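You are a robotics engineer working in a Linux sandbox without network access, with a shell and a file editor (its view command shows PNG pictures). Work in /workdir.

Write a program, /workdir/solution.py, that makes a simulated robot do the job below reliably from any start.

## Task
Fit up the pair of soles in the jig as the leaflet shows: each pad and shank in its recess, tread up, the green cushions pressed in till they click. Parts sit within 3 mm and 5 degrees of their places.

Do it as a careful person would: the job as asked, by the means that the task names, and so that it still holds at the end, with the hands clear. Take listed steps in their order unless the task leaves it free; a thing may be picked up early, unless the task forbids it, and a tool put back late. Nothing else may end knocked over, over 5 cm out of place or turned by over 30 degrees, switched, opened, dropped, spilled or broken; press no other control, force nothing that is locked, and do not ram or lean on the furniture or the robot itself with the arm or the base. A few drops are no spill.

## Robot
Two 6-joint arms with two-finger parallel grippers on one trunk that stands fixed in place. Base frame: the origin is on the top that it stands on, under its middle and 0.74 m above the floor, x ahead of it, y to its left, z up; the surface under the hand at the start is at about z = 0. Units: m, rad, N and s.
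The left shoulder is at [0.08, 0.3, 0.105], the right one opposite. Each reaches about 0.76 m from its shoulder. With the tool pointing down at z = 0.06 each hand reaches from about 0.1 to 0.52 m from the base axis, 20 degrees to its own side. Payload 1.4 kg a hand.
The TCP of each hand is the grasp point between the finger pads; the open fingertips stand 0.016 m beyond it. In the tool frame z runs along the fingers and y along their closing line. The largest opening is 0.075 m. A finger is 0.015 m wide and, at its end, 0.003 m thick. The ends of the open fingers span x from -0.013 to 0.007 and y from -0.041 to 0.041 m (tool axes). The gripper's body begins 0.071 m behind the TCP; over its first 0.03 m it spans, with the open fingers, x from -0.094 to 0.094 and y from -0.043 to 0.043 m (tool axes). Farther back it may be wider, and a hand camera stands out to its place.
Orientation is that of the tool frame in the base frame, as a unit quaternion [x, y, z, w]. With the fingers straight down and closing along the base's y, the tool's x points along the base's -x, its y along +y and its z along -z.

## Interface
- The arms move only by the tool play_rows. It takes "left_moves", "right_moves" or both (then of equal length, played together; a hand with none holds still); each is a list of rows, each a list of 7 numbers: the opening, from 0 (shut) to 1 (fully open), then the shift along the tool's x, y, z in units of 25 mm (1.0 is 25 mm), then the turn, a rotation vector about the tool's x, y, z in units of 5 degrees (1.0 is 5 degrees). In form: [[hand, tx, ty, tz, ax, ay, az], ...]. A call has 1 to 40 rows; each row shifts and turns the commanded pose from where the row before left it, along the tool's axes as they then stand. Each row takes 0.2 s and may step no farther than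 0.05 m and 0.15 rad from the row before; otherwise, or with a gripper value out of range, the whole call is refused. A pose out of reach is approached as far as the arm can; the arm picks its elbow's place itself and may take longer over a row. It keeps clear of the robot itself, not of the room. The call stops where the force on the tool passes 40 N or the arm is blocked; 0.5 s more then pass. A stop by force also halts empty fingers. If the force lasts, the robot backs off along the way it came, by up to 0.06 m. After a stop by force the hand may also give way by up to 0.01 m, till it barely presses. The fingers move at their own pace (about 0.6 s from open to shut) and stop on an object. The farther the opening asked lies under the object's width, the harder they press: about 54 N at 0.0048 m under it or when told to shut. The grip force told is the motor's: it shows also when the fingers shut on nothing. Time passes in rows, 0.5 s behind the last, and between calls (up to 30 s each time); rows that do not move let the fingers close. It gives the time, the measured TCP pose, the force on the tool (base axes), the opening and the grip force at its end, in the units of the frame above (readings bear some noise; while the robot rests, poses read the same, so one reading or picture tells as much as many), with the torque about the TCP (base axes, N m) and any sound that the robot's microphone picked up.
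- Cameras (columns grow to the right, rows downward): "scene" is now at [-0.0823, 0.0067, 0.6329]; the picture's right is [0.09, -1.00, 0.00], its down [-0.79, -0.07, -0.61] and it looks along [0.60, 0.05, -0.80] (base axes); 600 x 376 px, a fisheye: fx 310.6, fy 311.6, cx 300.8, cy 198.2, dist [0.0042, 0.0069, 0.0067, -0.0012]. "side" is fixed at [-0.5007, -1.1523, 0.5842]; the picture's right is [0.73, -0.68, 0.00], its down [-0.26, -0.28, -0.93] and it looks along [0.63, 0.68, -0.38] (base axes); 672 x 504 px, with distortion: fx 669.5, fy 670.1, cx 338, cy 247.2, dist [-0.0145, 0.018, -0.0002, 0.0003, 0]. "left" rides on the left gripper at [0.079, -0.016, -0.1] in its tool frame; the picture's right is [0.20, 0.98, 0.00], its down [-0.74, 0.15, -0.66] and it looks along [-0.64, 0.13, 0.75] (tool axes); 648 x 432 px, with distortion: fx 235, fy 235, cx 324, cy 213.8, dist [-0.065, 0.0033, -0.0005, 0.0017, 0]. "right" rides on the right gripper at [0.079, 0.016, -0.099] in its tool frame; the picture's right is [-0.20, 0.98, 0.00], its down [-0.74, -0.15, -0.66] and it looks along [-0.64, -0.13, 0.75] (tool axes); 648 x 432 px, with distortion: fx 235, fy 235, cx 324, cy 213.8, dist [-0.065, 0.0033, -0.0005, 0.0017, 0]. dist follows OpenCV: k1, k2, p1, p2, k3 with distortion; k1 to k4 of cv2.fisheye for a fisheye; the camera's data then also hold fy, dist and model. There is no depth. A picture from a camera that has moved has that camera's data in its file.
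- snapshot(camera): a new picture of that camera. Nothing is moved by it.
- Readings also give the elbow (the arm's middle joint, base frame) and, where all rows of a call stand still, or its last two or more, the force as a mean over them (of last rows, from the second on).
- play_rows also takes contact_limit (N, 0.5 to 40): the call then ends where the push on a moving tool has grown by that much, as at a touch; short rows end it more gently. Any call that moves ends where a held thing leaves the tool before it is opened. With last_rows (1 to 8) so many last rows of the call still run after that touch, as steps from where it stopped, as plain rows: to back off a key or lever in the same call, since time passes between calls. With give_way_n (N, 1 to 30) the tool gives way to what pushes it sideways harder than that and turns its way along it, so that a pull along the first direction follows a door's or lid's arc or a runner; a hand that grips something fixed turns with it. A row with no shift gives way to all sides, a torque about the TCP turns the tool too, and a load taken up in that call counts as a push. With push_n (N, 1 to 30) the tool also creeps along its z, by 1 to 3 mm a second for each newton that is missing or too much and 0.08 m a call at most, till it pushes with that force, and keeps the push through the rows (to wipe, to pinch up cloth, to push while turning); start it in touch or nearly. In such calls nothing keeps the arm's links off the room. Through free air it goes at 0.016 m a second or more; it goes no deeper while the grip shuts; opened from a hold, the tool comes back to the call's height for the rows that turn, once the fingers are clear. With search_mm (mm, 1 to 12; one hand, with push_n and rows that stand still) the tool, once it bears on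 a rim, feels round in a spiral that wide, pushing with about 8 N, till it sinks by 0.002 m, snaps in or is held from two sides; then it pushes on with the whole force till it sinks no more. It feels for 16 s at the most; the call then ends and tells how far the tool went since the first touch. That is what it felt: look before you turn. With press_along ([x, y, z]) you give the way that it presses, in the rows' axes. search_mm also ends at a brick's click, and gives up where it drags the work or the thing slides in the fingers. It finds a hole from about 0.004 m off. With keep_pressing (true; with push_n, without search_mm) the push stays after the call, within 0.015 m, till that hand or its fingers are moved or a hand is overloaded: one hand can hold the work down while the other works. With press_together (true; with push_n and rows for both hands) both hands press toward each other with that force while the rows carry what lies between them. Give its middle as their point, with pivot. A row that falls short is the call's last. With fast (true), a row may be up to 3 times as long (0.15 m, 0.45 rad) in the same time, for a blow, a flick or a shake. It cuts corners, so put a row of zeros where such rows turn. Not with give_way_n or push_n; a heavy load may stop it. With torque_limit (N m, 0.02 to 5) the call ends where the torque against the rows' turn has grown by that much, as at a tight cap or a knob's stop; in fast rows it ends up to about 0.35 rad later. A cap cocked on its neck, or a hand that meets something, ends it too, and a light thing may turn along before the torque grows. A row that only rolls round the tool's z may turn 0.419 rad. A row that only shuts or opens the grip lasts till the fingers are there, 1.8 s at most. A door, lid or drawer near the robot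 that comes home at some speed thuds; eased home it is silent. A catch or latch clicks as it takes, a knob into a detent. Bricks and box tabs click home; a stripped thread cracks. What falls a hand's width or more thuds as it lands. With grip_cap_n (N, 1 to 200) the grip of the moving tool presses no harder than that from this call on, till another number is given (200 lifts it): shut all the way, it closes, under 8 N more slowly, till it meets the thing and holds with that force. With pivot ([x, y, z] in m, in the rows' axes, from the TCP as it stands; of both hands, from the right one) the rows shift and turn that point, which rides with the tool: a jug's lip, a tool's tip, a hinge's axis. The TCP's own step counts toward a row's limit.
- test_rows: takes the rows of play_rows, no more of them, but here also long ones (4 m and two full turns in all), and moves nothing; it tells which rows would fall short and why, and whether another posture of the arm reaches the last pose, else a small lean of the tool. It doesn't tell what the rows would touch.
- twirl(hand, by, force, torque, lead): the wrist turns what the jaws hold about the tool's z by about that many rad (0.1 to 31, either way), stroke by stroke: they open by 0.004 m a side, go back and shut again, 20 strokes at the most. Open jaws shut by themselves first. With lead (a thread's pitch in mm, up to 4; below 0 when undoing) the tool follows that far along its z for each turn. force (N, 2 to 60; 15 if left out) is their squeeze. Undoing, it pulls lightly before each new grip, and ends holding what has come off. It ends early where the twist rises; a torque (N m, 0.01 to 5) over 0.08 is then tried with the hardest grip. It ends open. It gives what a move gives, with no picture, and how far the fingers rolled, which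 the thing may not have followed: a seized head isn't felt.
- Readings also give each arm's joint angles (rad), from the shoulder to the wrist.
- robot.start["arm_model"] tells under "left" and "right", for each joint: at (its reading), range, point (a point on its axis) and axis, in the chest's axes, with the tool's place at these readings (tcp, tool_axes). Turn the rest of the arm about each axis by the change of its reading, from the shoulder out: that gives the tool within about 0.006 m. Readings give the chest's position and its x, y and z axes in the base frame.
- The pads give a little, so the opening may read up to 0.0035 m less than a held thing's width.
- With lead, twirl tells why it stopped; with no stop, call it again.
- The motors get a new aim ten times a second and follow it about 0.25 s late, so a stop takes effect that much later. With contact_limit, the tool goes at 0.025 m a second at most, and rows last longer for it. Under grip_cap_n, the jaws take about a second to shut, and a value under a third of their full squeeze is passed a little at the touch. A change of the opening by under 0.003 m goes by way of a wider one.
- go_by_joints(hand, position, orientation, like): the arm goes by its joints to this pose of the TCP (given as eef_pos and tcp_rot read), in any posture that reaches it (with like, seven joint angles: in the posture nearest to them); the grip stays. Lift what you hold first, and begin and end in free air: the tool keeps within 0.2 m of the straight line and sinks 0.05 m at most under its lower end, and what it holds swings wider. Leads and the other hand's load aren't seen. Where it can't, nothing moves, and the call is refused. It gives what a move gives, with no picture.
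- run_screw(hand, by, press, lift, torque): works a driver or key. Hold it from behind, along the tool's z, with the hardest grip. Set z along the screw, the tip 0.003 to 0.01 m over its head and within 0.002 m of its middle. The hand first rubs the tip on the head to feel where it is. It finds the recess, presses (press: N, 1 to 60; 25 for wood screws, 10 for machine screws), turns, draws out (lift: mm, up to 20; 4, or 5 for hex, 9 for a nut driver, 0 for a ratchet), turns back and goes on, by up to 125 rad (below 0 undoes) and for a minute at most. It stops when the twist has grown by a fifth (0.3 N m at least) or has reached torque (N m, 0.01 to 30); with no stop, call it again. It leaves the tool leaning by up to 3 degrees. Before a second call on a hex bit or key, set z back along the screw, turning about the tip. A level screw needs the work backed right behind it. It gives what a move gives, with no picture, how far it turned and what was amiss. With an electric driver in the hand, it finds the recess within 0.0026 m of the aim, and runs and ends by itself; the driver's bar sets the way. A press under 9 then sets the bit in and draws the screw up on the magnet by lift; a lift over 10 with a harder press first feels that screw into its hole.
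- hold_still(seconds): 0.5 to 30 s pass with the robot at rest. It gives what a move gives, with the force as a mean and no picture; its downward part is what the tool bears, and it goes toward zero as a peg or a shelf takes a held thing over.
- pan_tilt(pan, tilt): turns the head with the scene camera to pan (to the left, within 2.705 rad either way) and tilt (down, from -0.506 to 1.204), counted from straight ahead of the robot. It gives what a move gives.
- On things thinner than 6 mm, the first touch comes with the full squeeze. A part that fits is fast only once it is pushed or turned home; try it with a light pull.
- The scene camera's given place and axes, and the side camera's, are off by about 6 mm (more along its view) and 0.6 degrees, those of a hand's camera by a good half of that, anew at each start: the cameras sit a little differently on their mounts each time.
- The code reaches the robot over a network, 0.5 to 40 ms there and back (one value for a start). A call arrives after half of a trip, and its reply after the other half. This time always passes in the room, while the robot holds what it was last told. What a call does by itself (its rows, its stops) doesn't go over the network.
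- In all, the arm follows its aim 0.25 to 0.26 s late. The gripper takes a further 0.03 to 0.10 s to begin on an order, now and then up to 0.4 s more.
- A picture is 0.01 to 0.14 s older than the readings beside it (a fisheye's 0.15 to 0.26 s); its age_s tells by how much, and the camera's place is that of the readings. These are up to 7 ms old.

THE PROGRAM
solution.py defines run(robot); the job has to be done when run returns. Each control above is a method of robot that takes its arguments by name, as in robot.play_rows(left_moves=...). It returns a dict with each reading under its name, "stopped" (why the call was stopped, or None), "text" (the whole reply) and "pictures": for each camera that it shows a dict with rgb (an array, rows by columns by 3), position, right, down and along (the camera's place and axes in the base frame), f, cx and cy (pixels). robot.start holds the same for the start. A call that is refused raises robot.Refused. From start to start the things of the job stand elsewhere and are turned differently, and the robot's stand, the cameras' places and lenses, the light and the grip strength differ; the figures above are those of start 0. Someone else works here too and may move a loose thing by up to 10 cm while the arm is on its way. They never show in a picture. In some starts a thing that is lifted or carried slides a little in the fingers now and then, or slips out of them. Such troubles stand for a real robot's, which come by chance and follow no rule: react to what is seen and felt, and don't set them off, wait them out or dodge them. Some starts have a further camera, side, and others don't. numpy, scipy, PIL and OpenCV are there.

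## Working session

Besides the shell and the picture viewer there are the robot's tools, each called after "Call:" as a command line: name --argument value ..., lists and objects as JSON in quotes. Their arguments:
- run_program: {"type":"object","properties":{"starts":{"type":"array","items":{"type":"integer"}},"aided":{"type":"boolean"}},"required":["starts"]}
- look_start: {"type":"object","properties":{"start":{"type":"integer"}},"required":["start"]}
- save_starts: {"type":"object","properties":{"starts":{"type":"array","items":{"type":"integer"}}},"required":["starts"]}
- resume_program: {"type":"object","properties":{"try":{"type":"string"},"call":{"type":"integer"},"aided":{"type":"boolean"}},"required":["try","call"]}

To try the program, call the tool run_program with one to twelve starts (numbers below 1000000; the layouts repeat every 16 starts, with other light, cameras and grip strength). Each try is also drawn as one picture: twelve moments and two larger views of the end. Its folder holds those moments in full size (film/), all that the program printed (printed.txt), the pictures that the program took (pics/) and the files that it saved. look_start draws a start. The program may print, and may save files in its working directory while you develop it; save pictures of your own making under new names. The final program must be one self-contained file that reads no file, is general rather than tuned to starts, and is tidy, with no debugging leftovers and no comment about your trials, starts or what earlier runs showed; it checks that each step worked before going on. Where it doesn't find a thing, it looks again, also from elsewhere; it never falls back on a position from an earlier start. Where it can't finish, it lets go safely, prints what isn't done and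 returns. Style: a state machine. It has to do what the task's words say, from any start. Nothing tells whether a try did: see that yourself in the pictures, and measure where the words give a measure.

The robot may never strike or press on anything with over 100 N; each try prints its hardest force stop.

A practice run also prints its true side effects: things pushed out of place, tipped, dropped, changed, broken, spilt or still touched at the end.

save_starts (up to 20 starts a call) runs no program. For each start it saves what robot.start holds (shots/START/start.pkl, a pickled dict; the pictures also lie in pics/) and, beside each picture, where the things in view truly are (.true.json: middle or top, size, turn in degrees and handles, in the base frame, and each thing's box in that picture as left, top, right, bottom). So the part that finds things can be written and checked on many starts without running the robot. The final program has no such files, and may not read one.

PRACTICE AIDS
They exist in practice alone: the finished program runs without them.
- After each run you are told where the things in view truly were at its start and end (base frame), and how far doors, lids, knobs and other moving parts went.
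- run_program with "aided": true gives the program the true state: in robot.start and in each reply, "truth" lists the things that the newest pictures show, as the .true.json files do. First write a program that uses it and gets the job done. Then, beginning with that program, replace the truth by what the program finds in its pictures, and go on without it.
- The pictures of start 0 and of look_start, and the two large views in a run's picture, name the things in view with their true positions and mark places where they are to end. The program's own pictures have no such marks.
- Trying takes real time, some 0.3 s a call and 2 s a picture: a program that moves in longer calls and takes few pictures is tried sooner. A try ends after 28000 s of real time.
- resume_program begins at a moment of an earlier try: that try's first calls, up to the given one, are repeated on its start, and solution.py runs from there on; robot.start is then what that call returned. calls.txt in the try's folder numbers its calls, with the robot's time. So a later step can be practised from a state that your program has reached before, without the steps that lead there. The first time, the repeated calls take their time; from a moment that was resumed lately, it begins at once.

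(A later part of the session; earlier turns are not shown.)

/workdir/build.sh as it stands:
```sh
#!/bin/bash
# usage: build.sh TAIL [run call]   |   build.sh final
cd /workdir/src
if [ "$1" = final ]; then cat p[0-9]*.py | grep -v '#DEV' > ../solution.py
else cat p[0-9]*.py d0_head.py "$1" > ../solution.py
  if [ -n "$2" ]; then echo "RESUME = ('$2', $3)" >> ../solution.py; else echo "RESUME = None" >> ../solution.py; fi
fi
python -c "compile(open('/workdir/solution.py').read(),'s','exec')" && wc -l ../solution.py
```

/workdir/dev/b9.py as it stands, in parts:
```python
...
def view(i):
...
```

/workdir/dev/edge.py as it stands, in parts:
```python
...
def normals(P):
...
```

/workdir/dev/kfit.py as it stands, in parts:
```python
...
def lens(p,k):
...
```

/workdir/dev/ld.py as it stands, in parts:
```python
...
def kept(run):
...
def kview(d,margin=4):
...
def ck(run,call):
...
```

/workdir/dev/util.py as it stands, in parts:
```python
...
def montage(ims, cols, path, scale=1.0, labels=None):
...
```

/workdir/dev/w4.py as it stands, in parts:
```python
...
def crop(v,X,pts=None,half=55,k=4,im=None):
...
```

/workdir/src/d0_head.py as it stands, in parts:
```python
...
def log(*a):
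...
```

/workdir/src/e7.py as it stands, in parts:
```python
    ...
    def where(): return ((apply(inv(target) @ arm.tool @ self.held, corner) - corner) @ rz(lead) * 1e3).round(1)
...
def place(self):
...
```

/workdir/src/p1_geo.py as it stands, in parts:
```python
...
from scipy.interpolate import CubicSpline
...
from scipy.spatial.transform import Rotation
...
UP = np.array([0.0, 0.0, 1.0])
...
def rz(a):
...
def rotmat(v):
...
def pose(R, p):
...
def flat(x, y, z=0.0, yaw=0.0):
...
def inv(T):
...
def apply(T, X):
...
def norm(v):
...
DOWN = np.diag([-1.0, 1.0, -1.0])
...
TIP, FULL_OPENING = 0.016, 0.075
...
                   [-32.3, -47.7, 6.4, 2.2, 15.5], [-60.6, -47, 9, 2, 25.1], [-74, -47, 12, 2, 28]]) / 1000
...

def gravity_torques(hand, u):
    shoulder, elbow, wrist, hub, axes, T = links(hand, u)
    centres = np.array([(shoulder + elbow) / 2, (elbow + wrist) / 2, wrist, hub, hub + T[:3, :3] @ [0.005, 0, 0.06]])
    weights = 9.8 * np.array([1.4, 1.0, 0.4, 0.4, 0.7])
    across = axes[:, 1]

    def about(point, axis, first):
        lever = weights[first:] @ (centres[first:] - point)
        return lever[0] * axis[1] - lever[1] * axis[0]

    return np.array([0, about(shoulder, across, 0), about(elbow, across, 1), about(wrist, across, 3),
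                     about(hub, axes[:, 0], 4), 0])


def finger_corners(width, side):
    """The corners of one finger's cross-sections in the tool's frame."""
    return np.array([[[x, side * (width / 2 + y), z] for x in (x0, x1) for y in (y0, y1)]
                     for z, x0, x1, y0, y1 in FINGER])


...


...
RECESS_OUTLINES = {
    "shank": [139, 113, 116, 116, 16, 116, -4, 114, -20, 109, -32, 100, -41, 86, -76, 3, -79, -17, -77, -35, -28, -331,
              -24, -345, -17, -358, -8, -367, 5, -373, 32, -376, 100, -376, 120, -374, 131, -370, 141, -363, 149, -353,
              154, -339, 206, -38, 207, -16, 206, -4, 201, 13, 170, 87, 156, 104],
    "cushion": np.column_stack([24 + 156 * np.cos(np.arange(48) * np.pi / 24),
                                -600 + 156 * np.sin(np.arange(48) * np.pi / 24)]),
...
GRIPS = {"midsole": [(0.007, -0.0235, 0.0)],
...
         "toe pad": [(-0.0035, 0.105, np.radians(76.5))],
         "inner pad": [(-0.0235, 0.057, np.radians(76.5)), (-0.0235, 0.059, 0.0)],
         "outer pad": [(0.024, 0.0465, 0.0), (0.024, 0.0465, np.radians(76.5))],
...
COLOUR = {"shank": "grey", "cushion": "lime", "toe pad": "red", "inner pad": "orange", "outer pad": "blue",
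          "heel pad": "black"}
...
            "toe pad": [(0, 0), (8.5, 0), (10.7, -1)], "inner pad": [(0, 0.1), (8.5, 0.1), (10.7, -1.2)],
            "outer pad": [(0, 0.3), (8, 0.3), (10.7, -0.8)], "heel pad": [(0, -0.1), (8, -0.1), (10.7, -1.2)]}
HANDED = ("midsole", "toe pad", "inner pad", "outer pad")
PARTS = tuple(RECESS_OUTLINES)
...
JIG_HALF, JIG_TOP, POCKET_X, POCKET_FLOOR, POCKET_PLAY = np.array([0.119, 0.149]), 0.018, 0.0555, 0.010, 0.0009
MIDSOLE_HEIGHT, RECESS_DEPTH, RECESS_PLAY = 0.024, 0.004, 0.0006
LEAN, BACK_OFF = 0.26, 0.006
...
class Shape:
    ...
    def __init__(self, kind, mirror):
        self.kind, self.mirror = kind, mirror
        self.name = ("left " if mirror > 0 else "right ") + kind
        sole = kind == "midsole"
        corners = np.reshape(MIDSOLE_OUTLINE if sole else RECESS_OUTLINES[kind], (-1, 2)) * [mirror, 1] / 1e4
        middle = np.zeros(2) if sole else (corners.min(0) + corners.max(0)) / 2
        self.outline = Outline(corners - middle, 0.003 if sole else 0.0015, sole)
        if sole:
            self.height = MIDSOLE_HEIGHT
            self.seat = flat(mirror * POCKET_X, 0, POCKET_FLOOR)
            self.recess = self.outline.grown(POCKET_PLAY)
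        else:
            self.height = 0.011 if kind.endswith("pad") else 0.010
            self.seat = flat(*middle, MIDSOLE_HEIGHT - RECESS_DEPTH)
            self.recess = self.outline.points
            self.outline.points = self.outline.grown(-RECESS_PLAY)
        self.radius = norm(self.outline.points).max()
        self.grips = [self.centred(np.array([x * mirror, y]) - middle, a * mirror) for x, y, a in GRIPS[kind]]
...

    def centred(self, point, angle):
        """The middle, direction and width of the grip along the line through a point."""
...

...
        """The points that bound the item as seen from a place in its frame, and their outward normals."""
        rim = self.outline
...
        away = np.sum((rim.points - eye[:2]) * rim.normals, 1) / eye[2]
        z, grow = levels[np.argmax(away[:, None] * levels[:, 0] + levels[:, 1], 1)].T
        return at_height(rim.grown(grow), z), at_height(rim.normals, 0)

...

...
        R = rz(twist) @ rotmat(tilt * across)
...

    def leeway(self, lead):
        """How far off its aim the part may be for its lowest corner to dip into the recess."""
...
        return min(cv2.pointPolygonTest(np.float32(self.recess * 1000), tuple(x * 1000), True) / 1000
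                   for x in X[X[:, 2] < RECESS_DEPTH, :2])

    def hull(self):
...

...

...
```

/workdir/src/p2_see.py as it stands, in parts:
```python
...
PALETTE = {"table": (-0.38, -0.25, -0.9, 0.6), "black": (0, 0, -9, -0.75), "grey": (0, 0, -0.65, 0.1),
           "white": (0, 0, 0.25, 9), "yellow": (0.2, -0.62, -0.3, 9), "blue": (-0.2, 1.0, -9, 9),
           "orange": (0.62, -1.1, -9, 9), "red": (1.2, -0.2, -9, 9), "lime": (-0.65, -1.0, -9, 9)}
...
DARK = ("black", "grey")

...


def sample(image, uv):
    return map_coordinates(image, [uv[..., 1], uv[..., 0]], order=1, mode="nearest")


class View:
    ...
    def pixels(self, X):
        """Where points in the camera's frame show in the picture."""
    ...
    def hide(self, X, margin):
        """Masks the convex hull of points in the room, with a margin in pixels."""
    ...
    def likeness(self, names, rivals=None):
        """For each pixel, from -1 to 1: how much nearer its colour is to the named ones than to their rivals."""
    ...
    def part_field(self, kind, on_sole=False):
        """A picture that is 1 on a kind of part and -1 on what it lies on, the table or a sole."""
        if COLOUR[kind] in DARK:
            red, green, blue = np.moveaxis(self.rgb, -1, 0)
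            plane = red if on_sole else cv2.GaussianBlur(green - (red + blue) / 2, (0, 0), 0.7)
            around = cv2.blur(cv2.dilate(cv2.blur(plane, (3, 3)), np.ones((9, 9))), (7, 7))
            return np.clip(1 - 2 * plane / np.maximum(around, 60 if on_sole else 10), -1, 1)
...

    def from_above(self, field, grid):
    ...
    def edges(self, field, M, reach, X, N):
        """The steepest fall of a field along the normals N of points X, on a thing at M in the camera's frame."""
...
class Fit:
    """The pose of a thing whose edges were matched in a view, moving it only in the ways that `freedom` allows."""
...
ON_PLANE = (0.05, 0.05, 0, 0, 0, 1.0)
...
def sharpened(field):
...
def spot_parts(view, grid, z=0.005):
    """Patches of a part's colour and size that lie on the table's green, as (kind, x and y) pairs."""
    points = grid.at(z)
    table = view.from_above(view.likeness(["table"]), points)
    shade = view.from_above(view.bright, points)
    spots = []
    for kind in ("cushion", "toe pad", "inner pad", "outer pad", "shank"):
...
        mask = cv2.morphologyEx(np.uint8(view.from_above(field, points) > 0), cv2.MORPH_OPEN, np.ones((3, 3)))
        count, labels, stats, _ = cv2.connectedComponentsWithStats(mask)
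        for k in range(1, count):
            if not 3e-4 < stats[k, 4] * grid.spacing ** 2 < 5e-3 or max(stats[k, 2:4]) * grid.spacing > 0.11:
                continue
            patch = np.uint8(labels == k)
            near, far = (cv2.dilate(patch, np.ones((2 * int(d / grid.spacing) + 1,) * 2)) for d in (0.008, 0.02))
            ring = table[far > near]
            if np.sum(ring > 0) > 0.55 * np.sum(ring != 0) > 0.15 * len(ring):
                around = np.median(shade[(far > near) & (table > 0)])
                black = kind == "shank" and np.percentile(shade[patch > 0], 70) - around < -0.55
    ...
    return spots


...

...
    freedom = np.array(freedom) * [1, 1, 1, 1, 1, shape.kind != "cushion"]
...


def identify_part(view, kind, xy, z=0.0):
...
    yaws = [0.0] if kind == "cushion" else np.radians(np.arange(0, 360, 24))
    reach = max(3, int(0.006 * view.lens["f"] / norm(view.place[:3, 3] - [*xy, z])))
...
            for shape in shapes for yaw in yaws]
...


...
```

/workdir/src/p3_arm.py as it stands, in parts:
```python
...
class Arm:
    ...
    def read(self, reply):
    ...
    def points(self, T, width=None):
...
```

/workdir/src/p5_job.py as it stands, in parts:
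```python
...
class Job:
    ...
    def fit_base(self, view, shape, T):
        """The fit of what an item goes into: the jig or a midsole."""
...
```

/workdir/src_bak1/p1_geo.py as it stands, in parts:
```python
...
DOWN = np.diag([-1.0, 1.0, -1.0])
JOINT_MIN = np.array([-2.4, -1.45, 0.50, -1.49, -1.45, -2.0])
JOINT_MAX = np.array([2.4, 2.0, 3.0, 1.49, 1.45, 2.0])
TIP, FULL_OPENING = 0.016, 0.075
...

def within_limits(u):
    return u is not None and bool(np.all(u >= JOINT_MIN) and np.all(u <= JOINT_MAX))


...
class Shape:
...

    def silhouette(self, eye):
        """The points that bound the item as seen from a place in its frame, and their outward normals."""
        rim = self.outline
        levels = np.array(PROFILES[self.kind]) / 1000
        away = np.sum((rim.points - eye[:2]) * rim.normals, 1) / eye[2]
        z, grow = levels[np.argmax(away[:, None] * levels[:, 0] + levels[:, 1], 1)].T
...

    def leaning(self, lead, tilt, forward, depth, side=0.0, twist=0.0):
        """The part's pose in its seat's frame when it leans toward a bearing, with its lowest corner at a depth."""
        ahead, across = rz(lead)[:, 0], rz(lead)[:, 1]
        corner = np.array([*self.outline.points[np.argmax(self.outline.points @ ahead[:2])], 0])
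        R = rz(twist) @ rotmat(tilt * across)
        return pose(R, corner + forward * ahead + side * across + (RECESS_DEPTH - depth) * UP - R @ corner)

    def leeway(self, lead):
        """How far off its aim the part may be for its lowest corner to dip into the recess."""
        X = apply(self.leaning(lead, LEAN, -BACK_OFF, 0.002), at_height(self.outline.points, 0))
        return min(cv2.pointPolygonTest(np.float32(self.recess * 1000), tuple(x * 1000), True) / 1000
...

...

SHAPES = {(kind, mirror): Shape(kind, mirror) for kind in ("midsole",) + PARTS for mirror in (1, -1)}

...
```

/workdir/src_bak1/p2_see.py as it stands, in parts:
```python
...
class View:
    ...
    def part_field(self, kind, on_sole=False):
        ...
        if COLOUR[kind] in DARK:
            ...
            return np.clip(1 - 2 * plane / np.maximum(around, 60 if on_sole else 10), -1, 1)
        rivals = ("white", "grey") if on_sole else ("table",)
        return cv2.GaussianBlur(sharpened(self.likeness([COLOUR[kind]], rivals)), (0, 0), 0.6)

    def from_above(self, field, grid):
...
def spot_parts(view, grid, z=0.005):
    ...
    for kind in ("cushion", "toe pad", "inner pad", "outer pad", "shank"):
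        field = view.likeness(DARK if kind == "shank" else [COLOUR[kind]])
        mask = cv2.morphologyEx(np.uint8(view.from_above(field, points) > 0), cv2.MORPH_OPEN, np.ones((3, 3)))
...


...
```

```bash
cd /workdir; cp -r src src_bak1; python - <<'E'
p='/workdir/src/p1_geo.py'; s=open(p).read()
s=s.replace("JOINT_MIN = np.array([-2.4, -1.45, 0.50, -1.49, -1.45, -2.0])\nJOINT_MAX = np.array([2.4, 2.0, 3.0, 1.49, 1.45, 2.0])",
"JOINT_MIN = np.array([-2.4, -1.45, 0.50, -1.47, -1.45, -2.0])\nJOINT_MAX = np.array([2.4, 2.0, 3.0, 1.47, 1.45, 2.0])")
a=s.index("def within_limits"); b=s.index("def gravity_torques")
s=s[:a]+s[b:]
s=s.replace('''    return np.array([[[x, side * (width / 2 + y), z] for x in (x0, x1) for y in (y0, y1)]
                     for z, x0, x1, y0, y1 in FINGER])
''','''    return np.array([[[x, side * (width / 2 + y), z] for x in (x0, x1) for y in (y0, y1)]
                     for z, x0, x1, y0, y1 in FINGER])


def finger_points(width):
    """Points along the edges of both fingers' lower halves."""
    corners = np.concatenate([finger_corners(width, side)[:4] for side in (-1, 1)], 1)
    return np.vstack([corners[k] + t * (corners[k + 1] - corners[k]) for k in range(3) for t in (0, 0.33, 0.67)])
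''')
s=s.replace('''    def silhouette(self, eye):
        """The points that bound the item as seen from a place in its frame, and their outward normals."""
        rim = self.outline
        levels = np.array(PROFILES[self.kind]) / 1000
''','''    def silhouette(self, eye, sunk=0.0):
        """The points that bound the item as seen from a place in its frame, and their outward normals."""
        rim = self.outline
        levels = np.maximum(np.array(PROFILES[self.kind]) / 1000, [sunk, -1])
''')
s=s.replace('''        self.grips = [self.centred(np.array([x * mirror, y]) - middle, a * mirror) for x, y, a in GRIPS[kind]]
''','''        self.grips = [self.centred(np.array([x * mirror, y]) - middle, a * mirror) for x, y, a in GRIPS[kind]]
        self.leeways = {} if sole else {lead: self.leeway(lead) for lead in np.radians(np.arange(0, 360, 15))}
''')
s=s.replace('''    def leaning(self, lead, tilt, forward, depth, side=0.0, twist=0.0):
        """The part's pose in its seat's frame when it leans toward a bearing, with its lowest corner at a depth."""
        ahead, across = rz(lead)[:, 0], rz(lead)[:, 1]
        corner = np.array([*self.outline.points[np.argmax(self.outline.points @ ahead[:2])], 0])
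        R = rz(twist) @ rotmat(tilt * across)
        return pose(R, corner + forward * ahead + side * across + (RECESS_DEPTH - depth) * UP - R @ corner)
''','''    def corner(self, lead):
        """The point of the underside that lies farthest along a bearing."""
        return np.array([*self.outline.points[np.argmax(self.outline.points @ rz(lead)[:2, 0])], 0])

    def leaning(self, lead, tilt, forward, height, twist=0.0):
        """The part's pose in its seat's frame when it leans toward a bearing, its corner shifted forward and up."""
        ahead, across, corner = rz(lead)[:, 0], rz(lead)[:, 1], self.corner(lead)
        R = rz(twist) @ rotmat(tilt * across)
        return pose(R, corner + forward * ahead + height * UP - R @ corner)
''')
s=s.replace("self.leaning(lead, LEAN, -BACK_OFF, 0.002)","self.leaning(lead, LEAN, -BACK_OFF, RECESS_DEPTH / 2)")
s=s.replace('''PARTS = tuple(RECESS_OUTLINES)''','''PARTS = tuple(RECESS_OUTLINES)
KINDS = ("midsole",) + PARTS''').replace('for kind in ("midsole",) + PARTS for mirror','for kind in KINDS for mirror')
open(p,'w').write(s)

p='/workdir/src/p2_see.py'; s=open(p).read()
s=s.replace('''        rivals = ("white", "grey") if on_sole else ("table",)
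        return cv2.GaussianBlur(sharpened(self.likeness([COLOUR[kind]], rivals)), (0, 0), 0.6)
''','''        names = lookalikes(kind)
        rivals = [name for name in PALETTE if name not in names] if on_sole else ["table"]
        return cv2.GaussianBlur(sharpened(self.likeness(names, rivals)), (0, 0), 0.6)
''')
s=s.replace('''def sample(image, uv):''','''def lookalikes(kind):
    """The colours that a kind of part may show; in strong light orange pales to yellow."""
    return DARK if COLOUR[kind] in DARK else ("orange", "yellow") if COLOUR[kind] == "orange" else (COLOUR[kind],)


def sample(image, uv):''')
s=s.replace('''        field = view.likeness(DARK if kind == "shank" else [COLOUR[kind]])''','''        field = view.likeness(lookalikes(kind))''')
a=s.index("def fit_part(")
s=s[:a]+'''def fit_part(view, shape, T, reaches, freedom, field=None):
    field = view.part_field(shape.kind) if field is None else field
    freedom = np.array(freedom) * [1, 1, 1, 1, 1, shape.kind != "cushion"]
    return Fit(view, field, T, shape.silhouette, reaches, freedom, 0.3)


def identify_part(view, kind, xy, z=0.0):
    """The best fitting shape and fit for a patch of a kind's colour, over all turns and all parts of that colour."""
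    field = view.part_field(kind, z > 0)
    shapes = [SHAPES[other, mirror] for other in PARTS if lookalikes(other) == lookalikes(kind)
              for mirror in ((1, -1) if other in HANDED else (1,))]
    yaws = [0.0] if kind == "cushion" else np.radians(np.arange(0, 360, 24))
    reach = max(3, int(0.006 * view.lens["f"] / norm(view.place[:3, 3] - [*xy, z])))
    fits = [(shape, fit_part(view, shape, flat(*xy, z, yaw), (reach, reach, 3), ON_PLANE, field))
            for shape in shapes for yaw in yaws]
    fits.sort(key=lambda pair: -pair[1].support * pair[1].seen)
    fits = [(shape, fit_part(view, shape, fit.pose, (3, 2), ON_PLANE, field)) for shape, fit in fits[:6]]
    return max(fits, key=lambda pair: pair[1].support * (1 + pair[1].seen))


def misfit(view, shape, seat):
    """How far a part's edge strays from where it would be in its recess, and at which points a raised edge would show."""
    M = inv(view.place) @ seat
    eye = inv(M)[:3, 3]
    X, N = shape.silhouette(eye, RECESS_DEPTH)
    uv = view.pixels(apply(M, X))
    reach = max(3, int(0.006 * view.lens["f"] / norm(eye)))
    found, normal, strength, shown = view.edges(view.part_field(shape.kind, True), M, reach, X, N)
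    scale = np.sum((view.pixels(apply(M, X + 1e-3 * N)) - uv) * normal, 1) / 1e-3
    stray = np.where(strength > 0.3, np.abs(np.sum((found - uv) * normal, 1)) / scale, 0.006) * shown
    away = np.sum((X - eye) * N, 1) / eye[2]
    return median_filter(stray, 7, mode="wrap").max(), shown & (away > 0.35)
'''
open(p,'w').write(s)
p='/workdir/src/p1_geo.py'; s=open(p).read()
s=s.replace("import map_coordinates","import map_coordinates, median_filter")
open(p,'w').write(s)
E
cat > dev/w9.py <<'E'
from w4 import *
import os
ims=[]
for run in ('019','020'):
    K=kept(run+'_start5'); cks=sorted(int(f[:-4]) for f in os.listdir(f'../runs/{run}_start5/ck'))
    L=open(f'../runs/{run}_start5/log.txt').read().split('\n'); cur=None; 
    for n,l in enumerate(L):
        w=l[9:].split()
        if w[:1]==['CK'] and w[2]=='place': cur=ck(run,int(w[1]))[0]
        if w[:1]==['pic'] and (w[2]=='views' or 'AFTER' in L[n+1]):
            job=cur; shape=job.thing.shape; v=kview(K[int(w[1])]); v2=kview(K[int(w[1])])
            v2.hide(apply(job.target,shape.hull()),6); base=job.fit_base(v2,shape,job.target@inv(shape.seat))
            seat=base.pose@shape.seat; m,cov=misfit(v,shape,seat)
            print(run,shape.name,w[1],round(base.support,2),round(m*1e3,1),round(cov.mean(),2),L[n+1][9:] if 'AFTER' in L[n+1] else '')
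            X=apply(seat,shape.silhouette(apply(inv(seat),v.place[:3,3]),RECESS_DEPTH)[0]); ims.append(crop(v,X,X,half=60,k=2))
montage(ims,6,'/workdir/v/a.png',1)
E
cd dev; python w9.py
```

```text
019 right shank 15 0.95 6.0 0.39 AFTER ([0.358, -0.009, 0.035], -92.0, 0, [0.03, 0.04])
019 right cushion 31 0.94 5.8 0.34 AFTER ([0.305, -0.009, 0.038], 21.0, 14, [0.028, 0.048])
019 right heel pad 47 0.97 6.0 0.22 AFTER ([0.26, -0.017, 0.039], -91.0, 5, [0.03, 0.047])
019 left outer pad 66 0.97 6.0 0.24 AFTER ([0.409, -0.153, 0.04], -92.0, 0, [0.034, 0.045])
019 right inner pad 82 0.93 6.0 0.34 AFTER ([0.424, -0.031, 0.039], -93.0, 8, [0.03, 0.048])
019 left toe pad 101 0.76 2.4 0.24 AFTER ([0.471, -0.125, 0.037], -89.0, 7, [0.028, 0.047])
020 right shank 16 0.96 6.0 0.24 AFTER ([0.358, -0.007, 0.035], -89.0, 0, [0.03, 0.04])
020 right shank 17 0.89 6.0 0.38 
020 right cushion 31 0.97 1.5 0.35 AFTER ([0.31, -0.013, 0.036], 75.0, 0, [0.031, 0.041])
020 right cushion 32 0.94 1.5 0.31 
020 right cushion 33 0.97 1.1 0.32 
020 right heel pad 47 0.97 0.9 0.22 AFTER ([0.263, -0.014, 0.036], -88.0, 0, [0.03, 0.041])
020 right heel pad 48 0.96 1.4 0.39 
020 right heel pad 49 0.89 0.9 0.33 
020 right inner pad 63 0.94 2.1 0.36 AFTER ([0.426, -0.038, 0.036], -91.0, 0, [0.03, 0.041])
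020 right inner pad 64 0.96 1.2 0.3 
020 right outer pad 78 0.95 2.4 0.25 AFTER ([0.415, 0.011, 0.036], -89.0, 0, [0.03, 0.041])
020 right outer pad 79 0.97 1.9 0.49 
020 left toe pad 96 0.81 1.3 0.23 AFTER ([0.472, -0.124, 0.037], -92.0, 4, [0.029, 0.046])
020 left toe pad 97 0.9 2.0 0.49 
```

View /workdir/v/a.png

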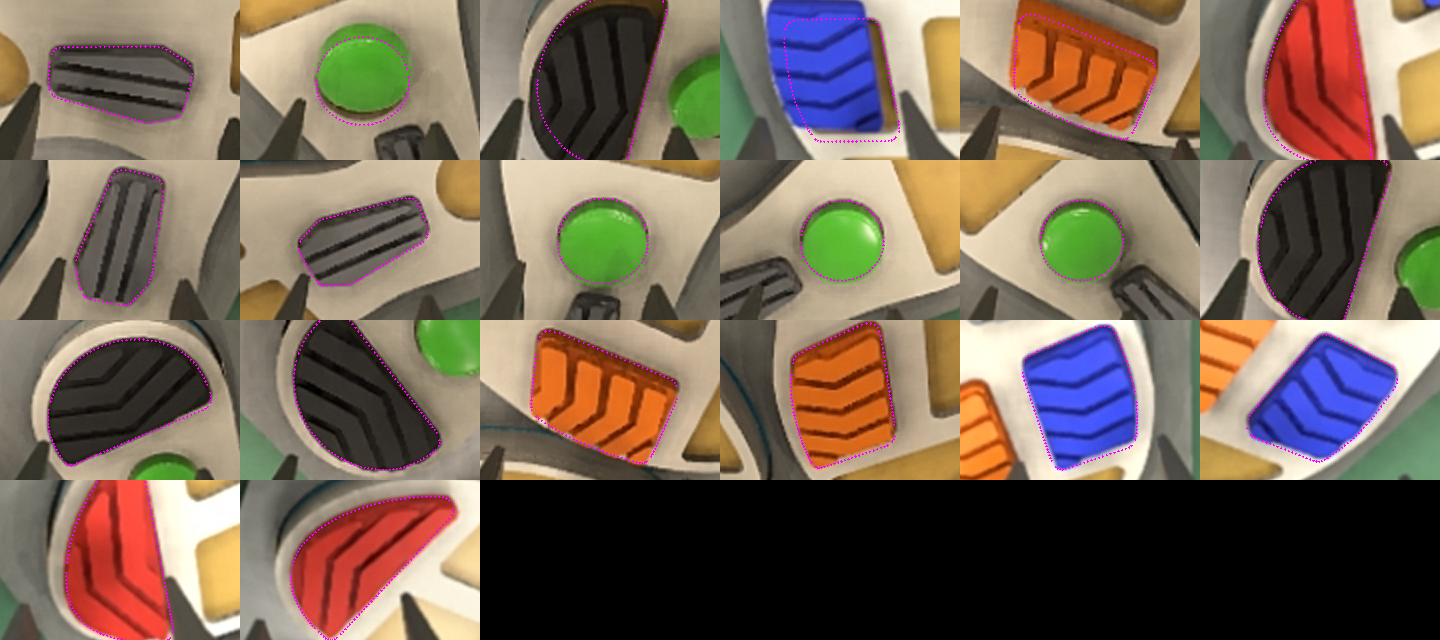

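```bash
cd /workdir/src; ls -la; cat build.sh; cat p1_geo.py
```

```text
total 124
drwxr-xr-x  2 agent agent  4096 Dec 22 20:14 .
drwxr-xr-x 10 agent agent  4096 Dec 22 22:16 ..
-rw-r--r--  1 agent agent  2759 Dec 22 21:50 d0_head.py
-rw-r--r--  1 agent agent  1892 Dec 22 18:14 e1.py
-rw-r--r--  1 agent agent  3256 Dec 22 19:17 e2.py
-rw-r--r--  1 agent agent  1607 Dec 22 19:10 e3.py
-rw-r--r--  1 agent agent  1551 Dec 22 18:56 e4.py
-rw-r--r--  1 agent agent   718 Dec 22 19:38 e5.py
-rw-r--r--  1 agent agent  1048 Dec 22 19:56 e6.py
-rw-r--r--  1 agent agent  4984 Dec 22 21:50 e7.py
-rw-r--r--  1 agent agent 15823 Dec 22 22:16 p1_geo.py
-rw-r--r--  1 agent agent 17215 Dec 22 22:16 p2_see.py
-rw-r--r--  1 agent agent 21847 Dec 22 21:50 p3_arm.py
-rw-r--r--  1 agent agent  7297 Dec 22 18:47 p4_plan.py
-rw-r--r--  1 agent agent 11070 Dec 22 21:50 p5_job.py
"""Fits up a pair of soles in their jig: midsoles, then shanks and cushions, then pads.

The head camera surveys the table. Each arm is then calibrated on the jig with its hand camera. Every item goes
through the states FIND, PLAN, PICK, PLACE and CHECK, and is fetched or set down on the way where one grip
cannot take it to its place. Units are m, rad and N; a pose is a 4 x 4 matrix in the base frame.
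"""
import itertools

import cv2
import numpy as np
from scipy.interpolate import CubicSpline
from scipy.ndimage import map_coordinates, median_filter
from scipy.spatial.transform import Rotation

# ---------------------------------------------------------------------------------------------- rigid motions

UP = np.array([0.0, 0.0, 1.0])


def rx(a):
    c, s = np.cos(a), np.sin(a)
    return np.array([[1, 0, 0], [0, c, -s], [0, s, c]])


def ry(a):
    c, s = np.cos(a), np.sin(a)
    return np.array([[c, 0, s], [0, 1, 0], [-s, 0, c]])


def rz(a):
    c, s = np.cos(a), np.sin(a)
    return np.array([[c, -s, 0], [s, c, 0], [0, 0, 1]])


def rotvec(R):
    return Rotation.from_matrix(R).as_rotvec()


def rotmat(v):
    return cv2.Rodrigues(np.asarray(v, float))[0]


def pose(R, p):
    T = np.eye(4)
    T[:3, :3], T[:3, 3] = R, p
    return T


def flat(x, y, z=0.0, yaw=0.0):
    return pose(rz(yaw), [x, y, z])


def inv(T):
    return pose(T[:3, :3].T, -T[:3, :3].T @ T[:3, 3])


def apply(T, X):
    return X @ T[:3, :3].T + T[:3, 3]


def step(v):
    """The pose of a shift v[:3] and a turn v[3:]."""
    return pose(rotmat(v[3:]), v[:3])


def gap(A, B):
    """The shift and turn that lead from pose A to pose B, in A's axes."""
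    D = inv(A) @ B
    return np.r_[D[:3, 3], rotvec(D[:3, :3])]


def raised(T, dz):
    return flat(0, 0, dz) @ T


def heading(T):
    return np.arctan2(T[1, 0] - T[0, 1], T[0, 0] + T[1, 1])


def wrap(a):
    return (a + np.pi) % (2 * np.pi) - np.pi


def norm(v):
    return np.linalg.norm(v, axis=-1)


def at_height(P, z):
    return np.column_stack([P, np.broadcast_to(z, len(P))])


def jacobian(f, n, eps=1e-5):
    """The value of f at the zero vector of length n, and its derivative there."""
    f0 = f(np.zeros(n))
    return f0, np.column_stack([(f(eps * e) - f0) / eps for e in np.eye(n)])


# --------------------------------------------------------------------------------------------- the arm's links
# Joints are counted as: base yaw, shoulder, elbow, wrist pitch, wrist lean, roll.

SIDE = {"left": 1.0, "right": -1.0}
BASE = {hand: np.array([0.06, 0.3 * s, 0.105]) for hand, s in SIDE.items()}
SHOULDER_OUT, UPPER_ARM, FOREARM, ELBOW_STRAIGHT, WRIST = 0.02, 0.264, 0.25225, 0.2401, 0.074
HUB = np.array([-0.044, 0.0, -0.1663])
DOWN = np.diag([-1.0, 1.0, -1.0])
JOINT_MIN = np.array([-2.4, -1.45, 0.50, -1.47, -1.45, -2.0])
JOINT_MAX = np.array([2.4, 2.0, 3.0, 1.47, 1.45, 2.0])
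TIP, FULL_OPENING = 0.016, 0.075
CAMERA_MOUNT = {hand: pose(Rotation.from_matrix([[0.2026 * s, -0.7388, -0.6428], [0.9793, 0.1529 * s, 0.133 * s],
                                                 [0, -0.6565, 0.7544]]).as_matrix(), [0.0793, -0.0163 * s, -0.1001])
                for hand, s in SIDE.items()}
# Cross-sections of a finger in the tool's frame: z, the range of x, and the range of y beyond half the opening.
FINGER = np.array([[16.1, -4.2, 5.6, 0.2, 2.6], [8.2, -11.7, 6.4, 0.1, 3.4], [-12.8, -29.7, 6.4, 0.9, 7.1],
                   [-32.3, -47.7, 6.4, 2.2, 15.5], [-60.6, -47, 9, 2, 25.1], [-74, -47, 12, 2, 28]]) / 1000
FINGER_RIM = np.array([[np.interp(z, FINGER[::-1, 0], FINGER[::-1, edge]), 0, z]
                       for z in np.linspace(-0.02, FINGER[0, 0], 72) for edge in (1, 2)])


def links(hand, u):
    """Shoulder, elbow, wrist and hub points, the wrist's axes and the tool's pose at joint angles u."""
    turned = rz(u[0])
    out = turned[:, 0]
    shoulder = BASE[hand] + SHOULDER_OUT * out
    elbow = shoulder + UPPER_ARM * (np.sin(u[1]) * out + np.cos(u[1]) * UP)
    slope = u[1] + u[2] - ELBOW_STRAIGHT
    wrist = elbow + FOREARM * (np.sin(slope) * out + np.cos(slope) * UP)
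    axes = turned @ ry(u[1] + u[2] + u[3] - np.pi)
    hub = wrist - WRIST * axes[:, 2]
    R = axes @ rx(u[4]) @ DOWN @ rz(u[5])
    return shoulder, elbow, wrist, hub, axes, pose(R, hub - R @ HUB)


def forward(hand, u):
    return links(hand, u)[-1]


def inverse(hand, T):
    """Joint angles for a tool pose, whatever their limits; None beyond the arm's length."""
    R = T[:3, :3]
    hub = apply(T, HUB) - BASE[hand]
    yaw = np.arctan2(hub[1], hub[0])
    z = rz(-yaw) @ R[:, 2]
    lean, pitch = np.arcsin(np.clip(z[1], -1, 1)), np.arctan2(z[0], -z[2])
    r = np.hypot(hub[0], hub[1]) - SHOULDER_OUT - WRIST * np.sin(pitch)
    h = hub[2] + WRIST * np.cos(pitch)
    c = (r * r + h * h - UPPER_ARM ** 2 - FOREARM ** 2) / (2 * UPPER_ARM * FOREARM)
    if abs(c) > 1:
        return None
    bend = np.arccos(c)
    shoulder = np.arctan2(r, h) - np.arctan2(FOREARM * np.sin(bend), UPPER_ARM + FOREARM * np.cos(bend))
    elbow = bend + ELBOW_STRAIGHT
    rest = (rz(yaw) @ ry(-pitch) @ rx(lean) @ DOWN).T @ R
    return np.array([yaw, shoulder, elbow, np.pi - pitch - shoulder - elbow, lean, np.arctan2(rest[1, 0], rest[0, 0])])


def gravity_torques(hand, u):
    shoulder, elbow, wrist, hub, axes, T = links(hand, u)
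    centres = np.array([(shoulder + elbow) / 2, (elbow + wrist) / 2, wrist, hub, hub + T[:3, :3] @ [0.005, 0, 0.06]])
    weights = 9.8 * np.array([1.4, 1.0, 0.4, 0.4, 0.7])
    across = axes[:, 1]

    def about(point, axis, first):
        lever = weights[first:] @ (centres[first:] - point)
        return lever[0] * axis[1] - lever[1] * axis[0]

    return np.array([0, about(shoulder, across, 0), about(elbow, across, 1), about(wrist, across, 3),
                     about(hub, axes[:, 0], 4), 0])


def finger_corners(width, side):
    """The corners of one finger's cross-sections in the tool's frame."""
    return np.array([[[x, side * (width / 2 + y), z] for x in (x0, x1) for y in (y0, y1)]
                     for z, x0, x1, y0, y1 in FINGER])


def finger_points(width):
    """Points along the edges of both fingers' lower halves."""
    corners = np.concatenate([finger_corners(width, side)[:4] for side in (-1, 1)], 1)
    return np.vstack([corners[k] + t * (corners[k + 1] - corners[k]) for k in range(3) for t in (0, 0.33, 0.67)])


# ------------------------------------------------------------------------------------------ the things' shapes
# Outlines of the left midsole and its recesses as x, y pairs in 0.1 mm, y toward the toe; the right one is mirrored.

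MIDSOLE_OUTLINE = [
    -95, 1310, -219, 1279, -320, 1200, -394, 1093, -442, 973, -468, 847, -478, 718, -472, 588, -452, 460,
    -408, 338, -355, 220, -306, 101, -255, -19, -217, -142, -212, -271, -240, -397, -275, -522, -312, -646,
    -343, -772, -357, -900, -348, -1029, -298, -1148, -207, -1239, -90, -1294, 38, -1310, 164, -1285, 276, -1222,
    360, -1123, 400, -1001, 402, -872, 387, -743, 371, -614, 365, -485, 360, -356, 356, -226, 370, -98, 401, 28,
    428, 155, 453, 282, 474, 409, 474, 539, 456, 667, 424, 792, 377, 913, 315, 1026, 236, 1129, 142, 1218, 31, 1284]
RECESS_OUTLINES = {
    "shank": [139, 113, 116, 116, 16, 116, -4, 114, -20, 109, -32, 100, -41, 86, -76, 3, -79, -17, -77, -35, -28, -331,
              -24, -345, -17, -358, -8, -367, 5, -373, 32, -376, 100, -376, 120, -374, 131, -370, 141, -363, 149, -353,
              154, -339, 206, -38, 207, -16, 206, -4, 201, 13, 170, 87, 156, 104],
    "cushion": np.column_stack([24 + 156 * np.cos(np.arange(48) * np.pi / 24),
                                -600 + 156 * np.sin(np.arange(48) * np.pi / 24)]),
    "toe pad": [-365, 1012, -368, 990, -362, 971, -347, 958, -322, 948, 283, 803, 301, 802, 315, 806, 328, 817, 334, 830,
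                336, 845, 333, 862, 317, 899, 289, 952, 245, 1022, 217, 1059, 182, 1099, 131, 1150, 65, 1199, 14, 1226,
                -40, 1245, -60, 1249, -85, 1251, -132, 1247, -154, 1242, -180, 1232, -221, 1209, -263, 1173, -303, 1126,
                -338, 1071],
    "inner pad": [-392, 834, -399, 828, -407, 818, -411, 806, -414, 789, -418, 707, -415, 629, -408, 552, -396, 483,
                  -383, 440, -363, 387, -354, 375, -345, 367, -309, 355, -120, 309, -97, 308, -81, 313, -71, 321,
                  -64, 333, -59, 365, -59, 715, -61, 740, -68, 756, -82, 769, -103, 777, -324, 832, -365, 840, -380, 839],
    "outer pad": [93, 718, 82, 709, 74, 696, 71, 681, 69, 657, 69, 311, 70, 294, 75, 280, 82, 270, 91, 262, 124, 250,
                  324, 203, 343, 202, 360, 207, 374, 220, 385, 248, 408, 368, 417, 450, 417, 480, 413, 545, 404, 614,
                  396, 640, 388, 650, 381, 657, 358, 666, 129, 721, 110, 723],
    "heel pad": [342, -912, 337, -898, 326, -885, 313, -878, 296, -875, -256, -874, -268, -877, -279, -883, -289, -893,
                 -295, -905, -298, -927, -296, -984, -284, -1043, -272, -1073, -259, -1098, -243, -1123, -222, -1148,
                 -179, -1186, -152, -1204, -121, -1220, -96, -1230, -55, -1242, -26, -1248, 12, -1251, 69, -1248,
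                 104, -1242, 142, -1230, 192, -1208, 238, -1177, 262, -1155, 278, -1137, 297, -1113, 313, -1085,
                 332, -1036, 342, -977, 344, -932]}
# Grips on the left sole's items: a point on the closing line and that line's direction, in the sole's frame.
GRIPS = {"midsole": [(0.007, -0.0235, 0.0)],
         "shank": [(0.0064, -0.012, 0.0)],
         "cushion": [(0.0024, -0.060, k * np.pi / 6) for k in (-1, 0, 1)],
         "toe pad": [(-0.0035, 0.105, np.radians(76.5))],
         "inner pad": [(-0.0235, 0.057, np.radians(76.5)), (-0.0235, 0.059, 0.0)],
         "outer pad": [(0.024, 0.0465, 0.0), (0.024, 0.0465, np.radians(76.5))],
         "heel pad": [(0.0023, -0.106, np.pi / 2)]}
COLOUR = {"shank": "grey", "cushion": "lime", "toe pad": "red", "inner pad": "orange", "outer pad": "blue",
          "heel pad": "black"}
# A part's side as heights in mm, each with how far it stands out there beyond the outline.
PROFILES = {"shank": [(0, 0), (7.5, 0), (9.7, -0.8)], "cushion": [(0, 0.4), (7.5, 0.4), (9.7, -1.5)],
            "toe pad": [(0, 0), (8.5, 0), (10.7, -1)], "inner pad": [(0, 0.1), (8.5, 0.1), (10.7, -1.2)],
            "outer pad": [(0, 0.3), (8, 0.3), (10.7, -0.8)], "heel pad": [(0, -0.1), (8, -0.1), (10.7, -1.2)]}
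HANDED = ("midsole", "toe pad", "inner pad", "outer pad")
PARTS = tuple(RECESS_OUTLINES)
KINDS = ("midsole",) + PARTS
JIG_HALF, JIG_TOP, POCKET_X, POCKET_FLOOR, POCKET_PLAY = np.array([0.119, 0.149]), 0.018, 0.0555, 0.010, 0.0009
MIDSOLE_HEIGHT, RECESS_DEPTH, RECESS_PLAY = 0.024, 0.004, 0.0006
LEAN, BACK_OFF = 0.26, 0.006
LEAFLET_HALF, LEAFLET_LEAN = 0.21, 0.3


class Outline:
    """A closed curve as evenly spaced points with outward normals."""

    def __init__(self, corners, spacing, smooth=False):
        if cv2.contourArea(np.float32(corners * 1000), True) < 0:
            corners = corners[::-1]
        loop = np.vstack([corners, corners[:1]])
        along = np.r_[0, np.cumsum(norm(np.diff(loop, axis=0)))]
        t = np.linspace(0, along[-1], int(along[-1] / spacing), endpoint=False)
        if smooth:
            self.points = CubicSpline(along, loop, bc_type="periodic")(t)
        else:
            self.points = np.column_stack([np.interp(t, along, loop[:, k]) for k in (0, 1)])
        tangent = np.roll(self.points, -1, 0) - np.roll(self.points, 1, 0)
        self.normals = tangent[:, ::-1] * [1, -1] / norm(tangent)[:, None]

    def grown(self, by):
        return self.points + self.normals * np.reshape(by, (-1, 1))


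class Shape:
    """An item of the left (mirror 1) or right (mirror -1) sole. Its frame lies in the middle of its underside."""

    def __init__(self, kind, mirror):
        self.kind, self.mirror = kind, mirror
        self.name = ("left " if mirror > 0 else "right ") + kind
        sole = kind == "midsole"
        corners = np.reshape(MIDSOLE_OUTLINE if sole else RECESS_OUTLINES[kind], (-1, 2)) * [mirror, 1] / 1e4
        middle = np.zeros(2) if sole else (corners.min(0) + corners.max(0)) / 2
        self.outline = Outline(corners - middle, 0.003 if sole else 0.0015, sole)
        if sole:
            self.height = MIDSOLE_HEIGHT
            self.seat = flat(mirror * POCKET_X, 0, POCKET_FLOOR)
            self.recess = self.outline.grown(POCKET_PLAY)
        else:
            self.height = 0.011 if kind.endswith("pad") else 0.010
            self.seat = flat(*middle, MIDSOLE_HEIGHT - RECESS_DEPTH)
            self.recess = self.outline.points
            self.outline.points = self.outline.grown(-RECESS_PLAY)
        self.radius = norm(self.outline.points).max()
        self.grips = [self.centred(np.array([x * mirror, y]) - middle, a * mirror) for x, y, a in GRIPS[kind]]
        self.leeways = {} if sole else {lead: self.leeway(lead) for lead in np.radians(np.arange(0, 360, 15))}

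    def centred(self, point, angle):
        """The middle, direction and width of the grip along the line through a point."""
        line = np.array([np.cos(angle), np.sin(angle)])
        offsets = self.outline.points - point
        along = (offsets @ line)[np.abs(offsets @ [-line[1], line[0]]) < 0.004]
        return point + line * (along.max() + along.min()) / 2, angle, along.max() - along.min()

    def silhouette(self, eye, sunk=0.0):
        """The points that bound the item as seen from a place in its frame, and their outward normals."""
        rim = self.outline
        levels = np.maximum(np.array(PROFILES[self.kind]) / 1000, [sunk, -1])
        away = np.sum((rim.points - eye[:2]) * rim.normals, 1) / eye[2]
        z, grow = levels[np.argmax(away[:, None] * levels[:, 0] + levels[:, 1], 1)].T
        return at_height(rim.grown(grow), z), at_height(rim.normals, 0)

    def corner(self, lead):
        """The point of the underside that lies farthest along a bearing."""
        return np.array([*self.outline.points[np.argmax(self.outline.points @ rz(lead)[:2, 0])], 0])

    def leaning(self, lead, tilt, forward, height, twist=0.0):
        """The part's pose in its seat's frame when it leans toward a bearing, its corner shifted forward and up."""
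        ahead, across, corner = rz(lead)[:, 0], rz(lead)[:, 1], self.corner(lead)
        R = rz(twist) @ rotmat(tilt * across)
        return pose(R, corner + forward * ahead + height * UP - R @ corner)

    def leeway(self, lead):
        """How far off its aim the part may be for its lowest corner to dip into the recess."""
        X = apply(self.leaning(lead, LEAN, -BACK_OFF, RECESS_DEPTH / 2), at_height(self.outline.points, 0))
        return min(cv2.pointPolygonTest(np.float32(self.recess * 1000), tuple(x * 1000), True) / 1000
                   for x in X[X[:, 2] < RECESS_DEPTH, :2])

    def hull(self):
        points = self.outline.points[::6]
        return np.vstack([at_height(points, 0), at_height(points, self.height)])


SHAPES = {(kind, mirror): Shape(kind, mirror) for kind in KINDS for mirror in (1, -1)}


def pocket_edges():
    """The rims of the jig's pockets, with normals that lead from bright to dark."""
    soles = [SHAPES["midsole", mirror] for mirror in (1, -1)]
    return (np.vstack([at_height(s.recess + s.seat[:2, 3], JIG_TOP) for s in soles]),
            np.vstack([at_height(-s.outline.normals, 0) for s in soles]))


def midsole_edges(mirror, recesses=PARTS):
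    """The rims on a midsole's top, with normals that lead from bright to dark."""
    rim = SHAPES["midsole", mirror].outline
    points, normals = [rim.points], [rim.normals]
    for kind in recesses:
        shape = SHAPES[kind, mirror]
        points.append(shape.recess[::2] + shape.seat[:2, 3])
        normals.append(-shape.outline.normals[::2])
    return at_height(np.vstack(points), MIDSOLE_HEIGHT), at_height(np.vstack(normals), 0)

cat: build.sh: No such file or directory
```

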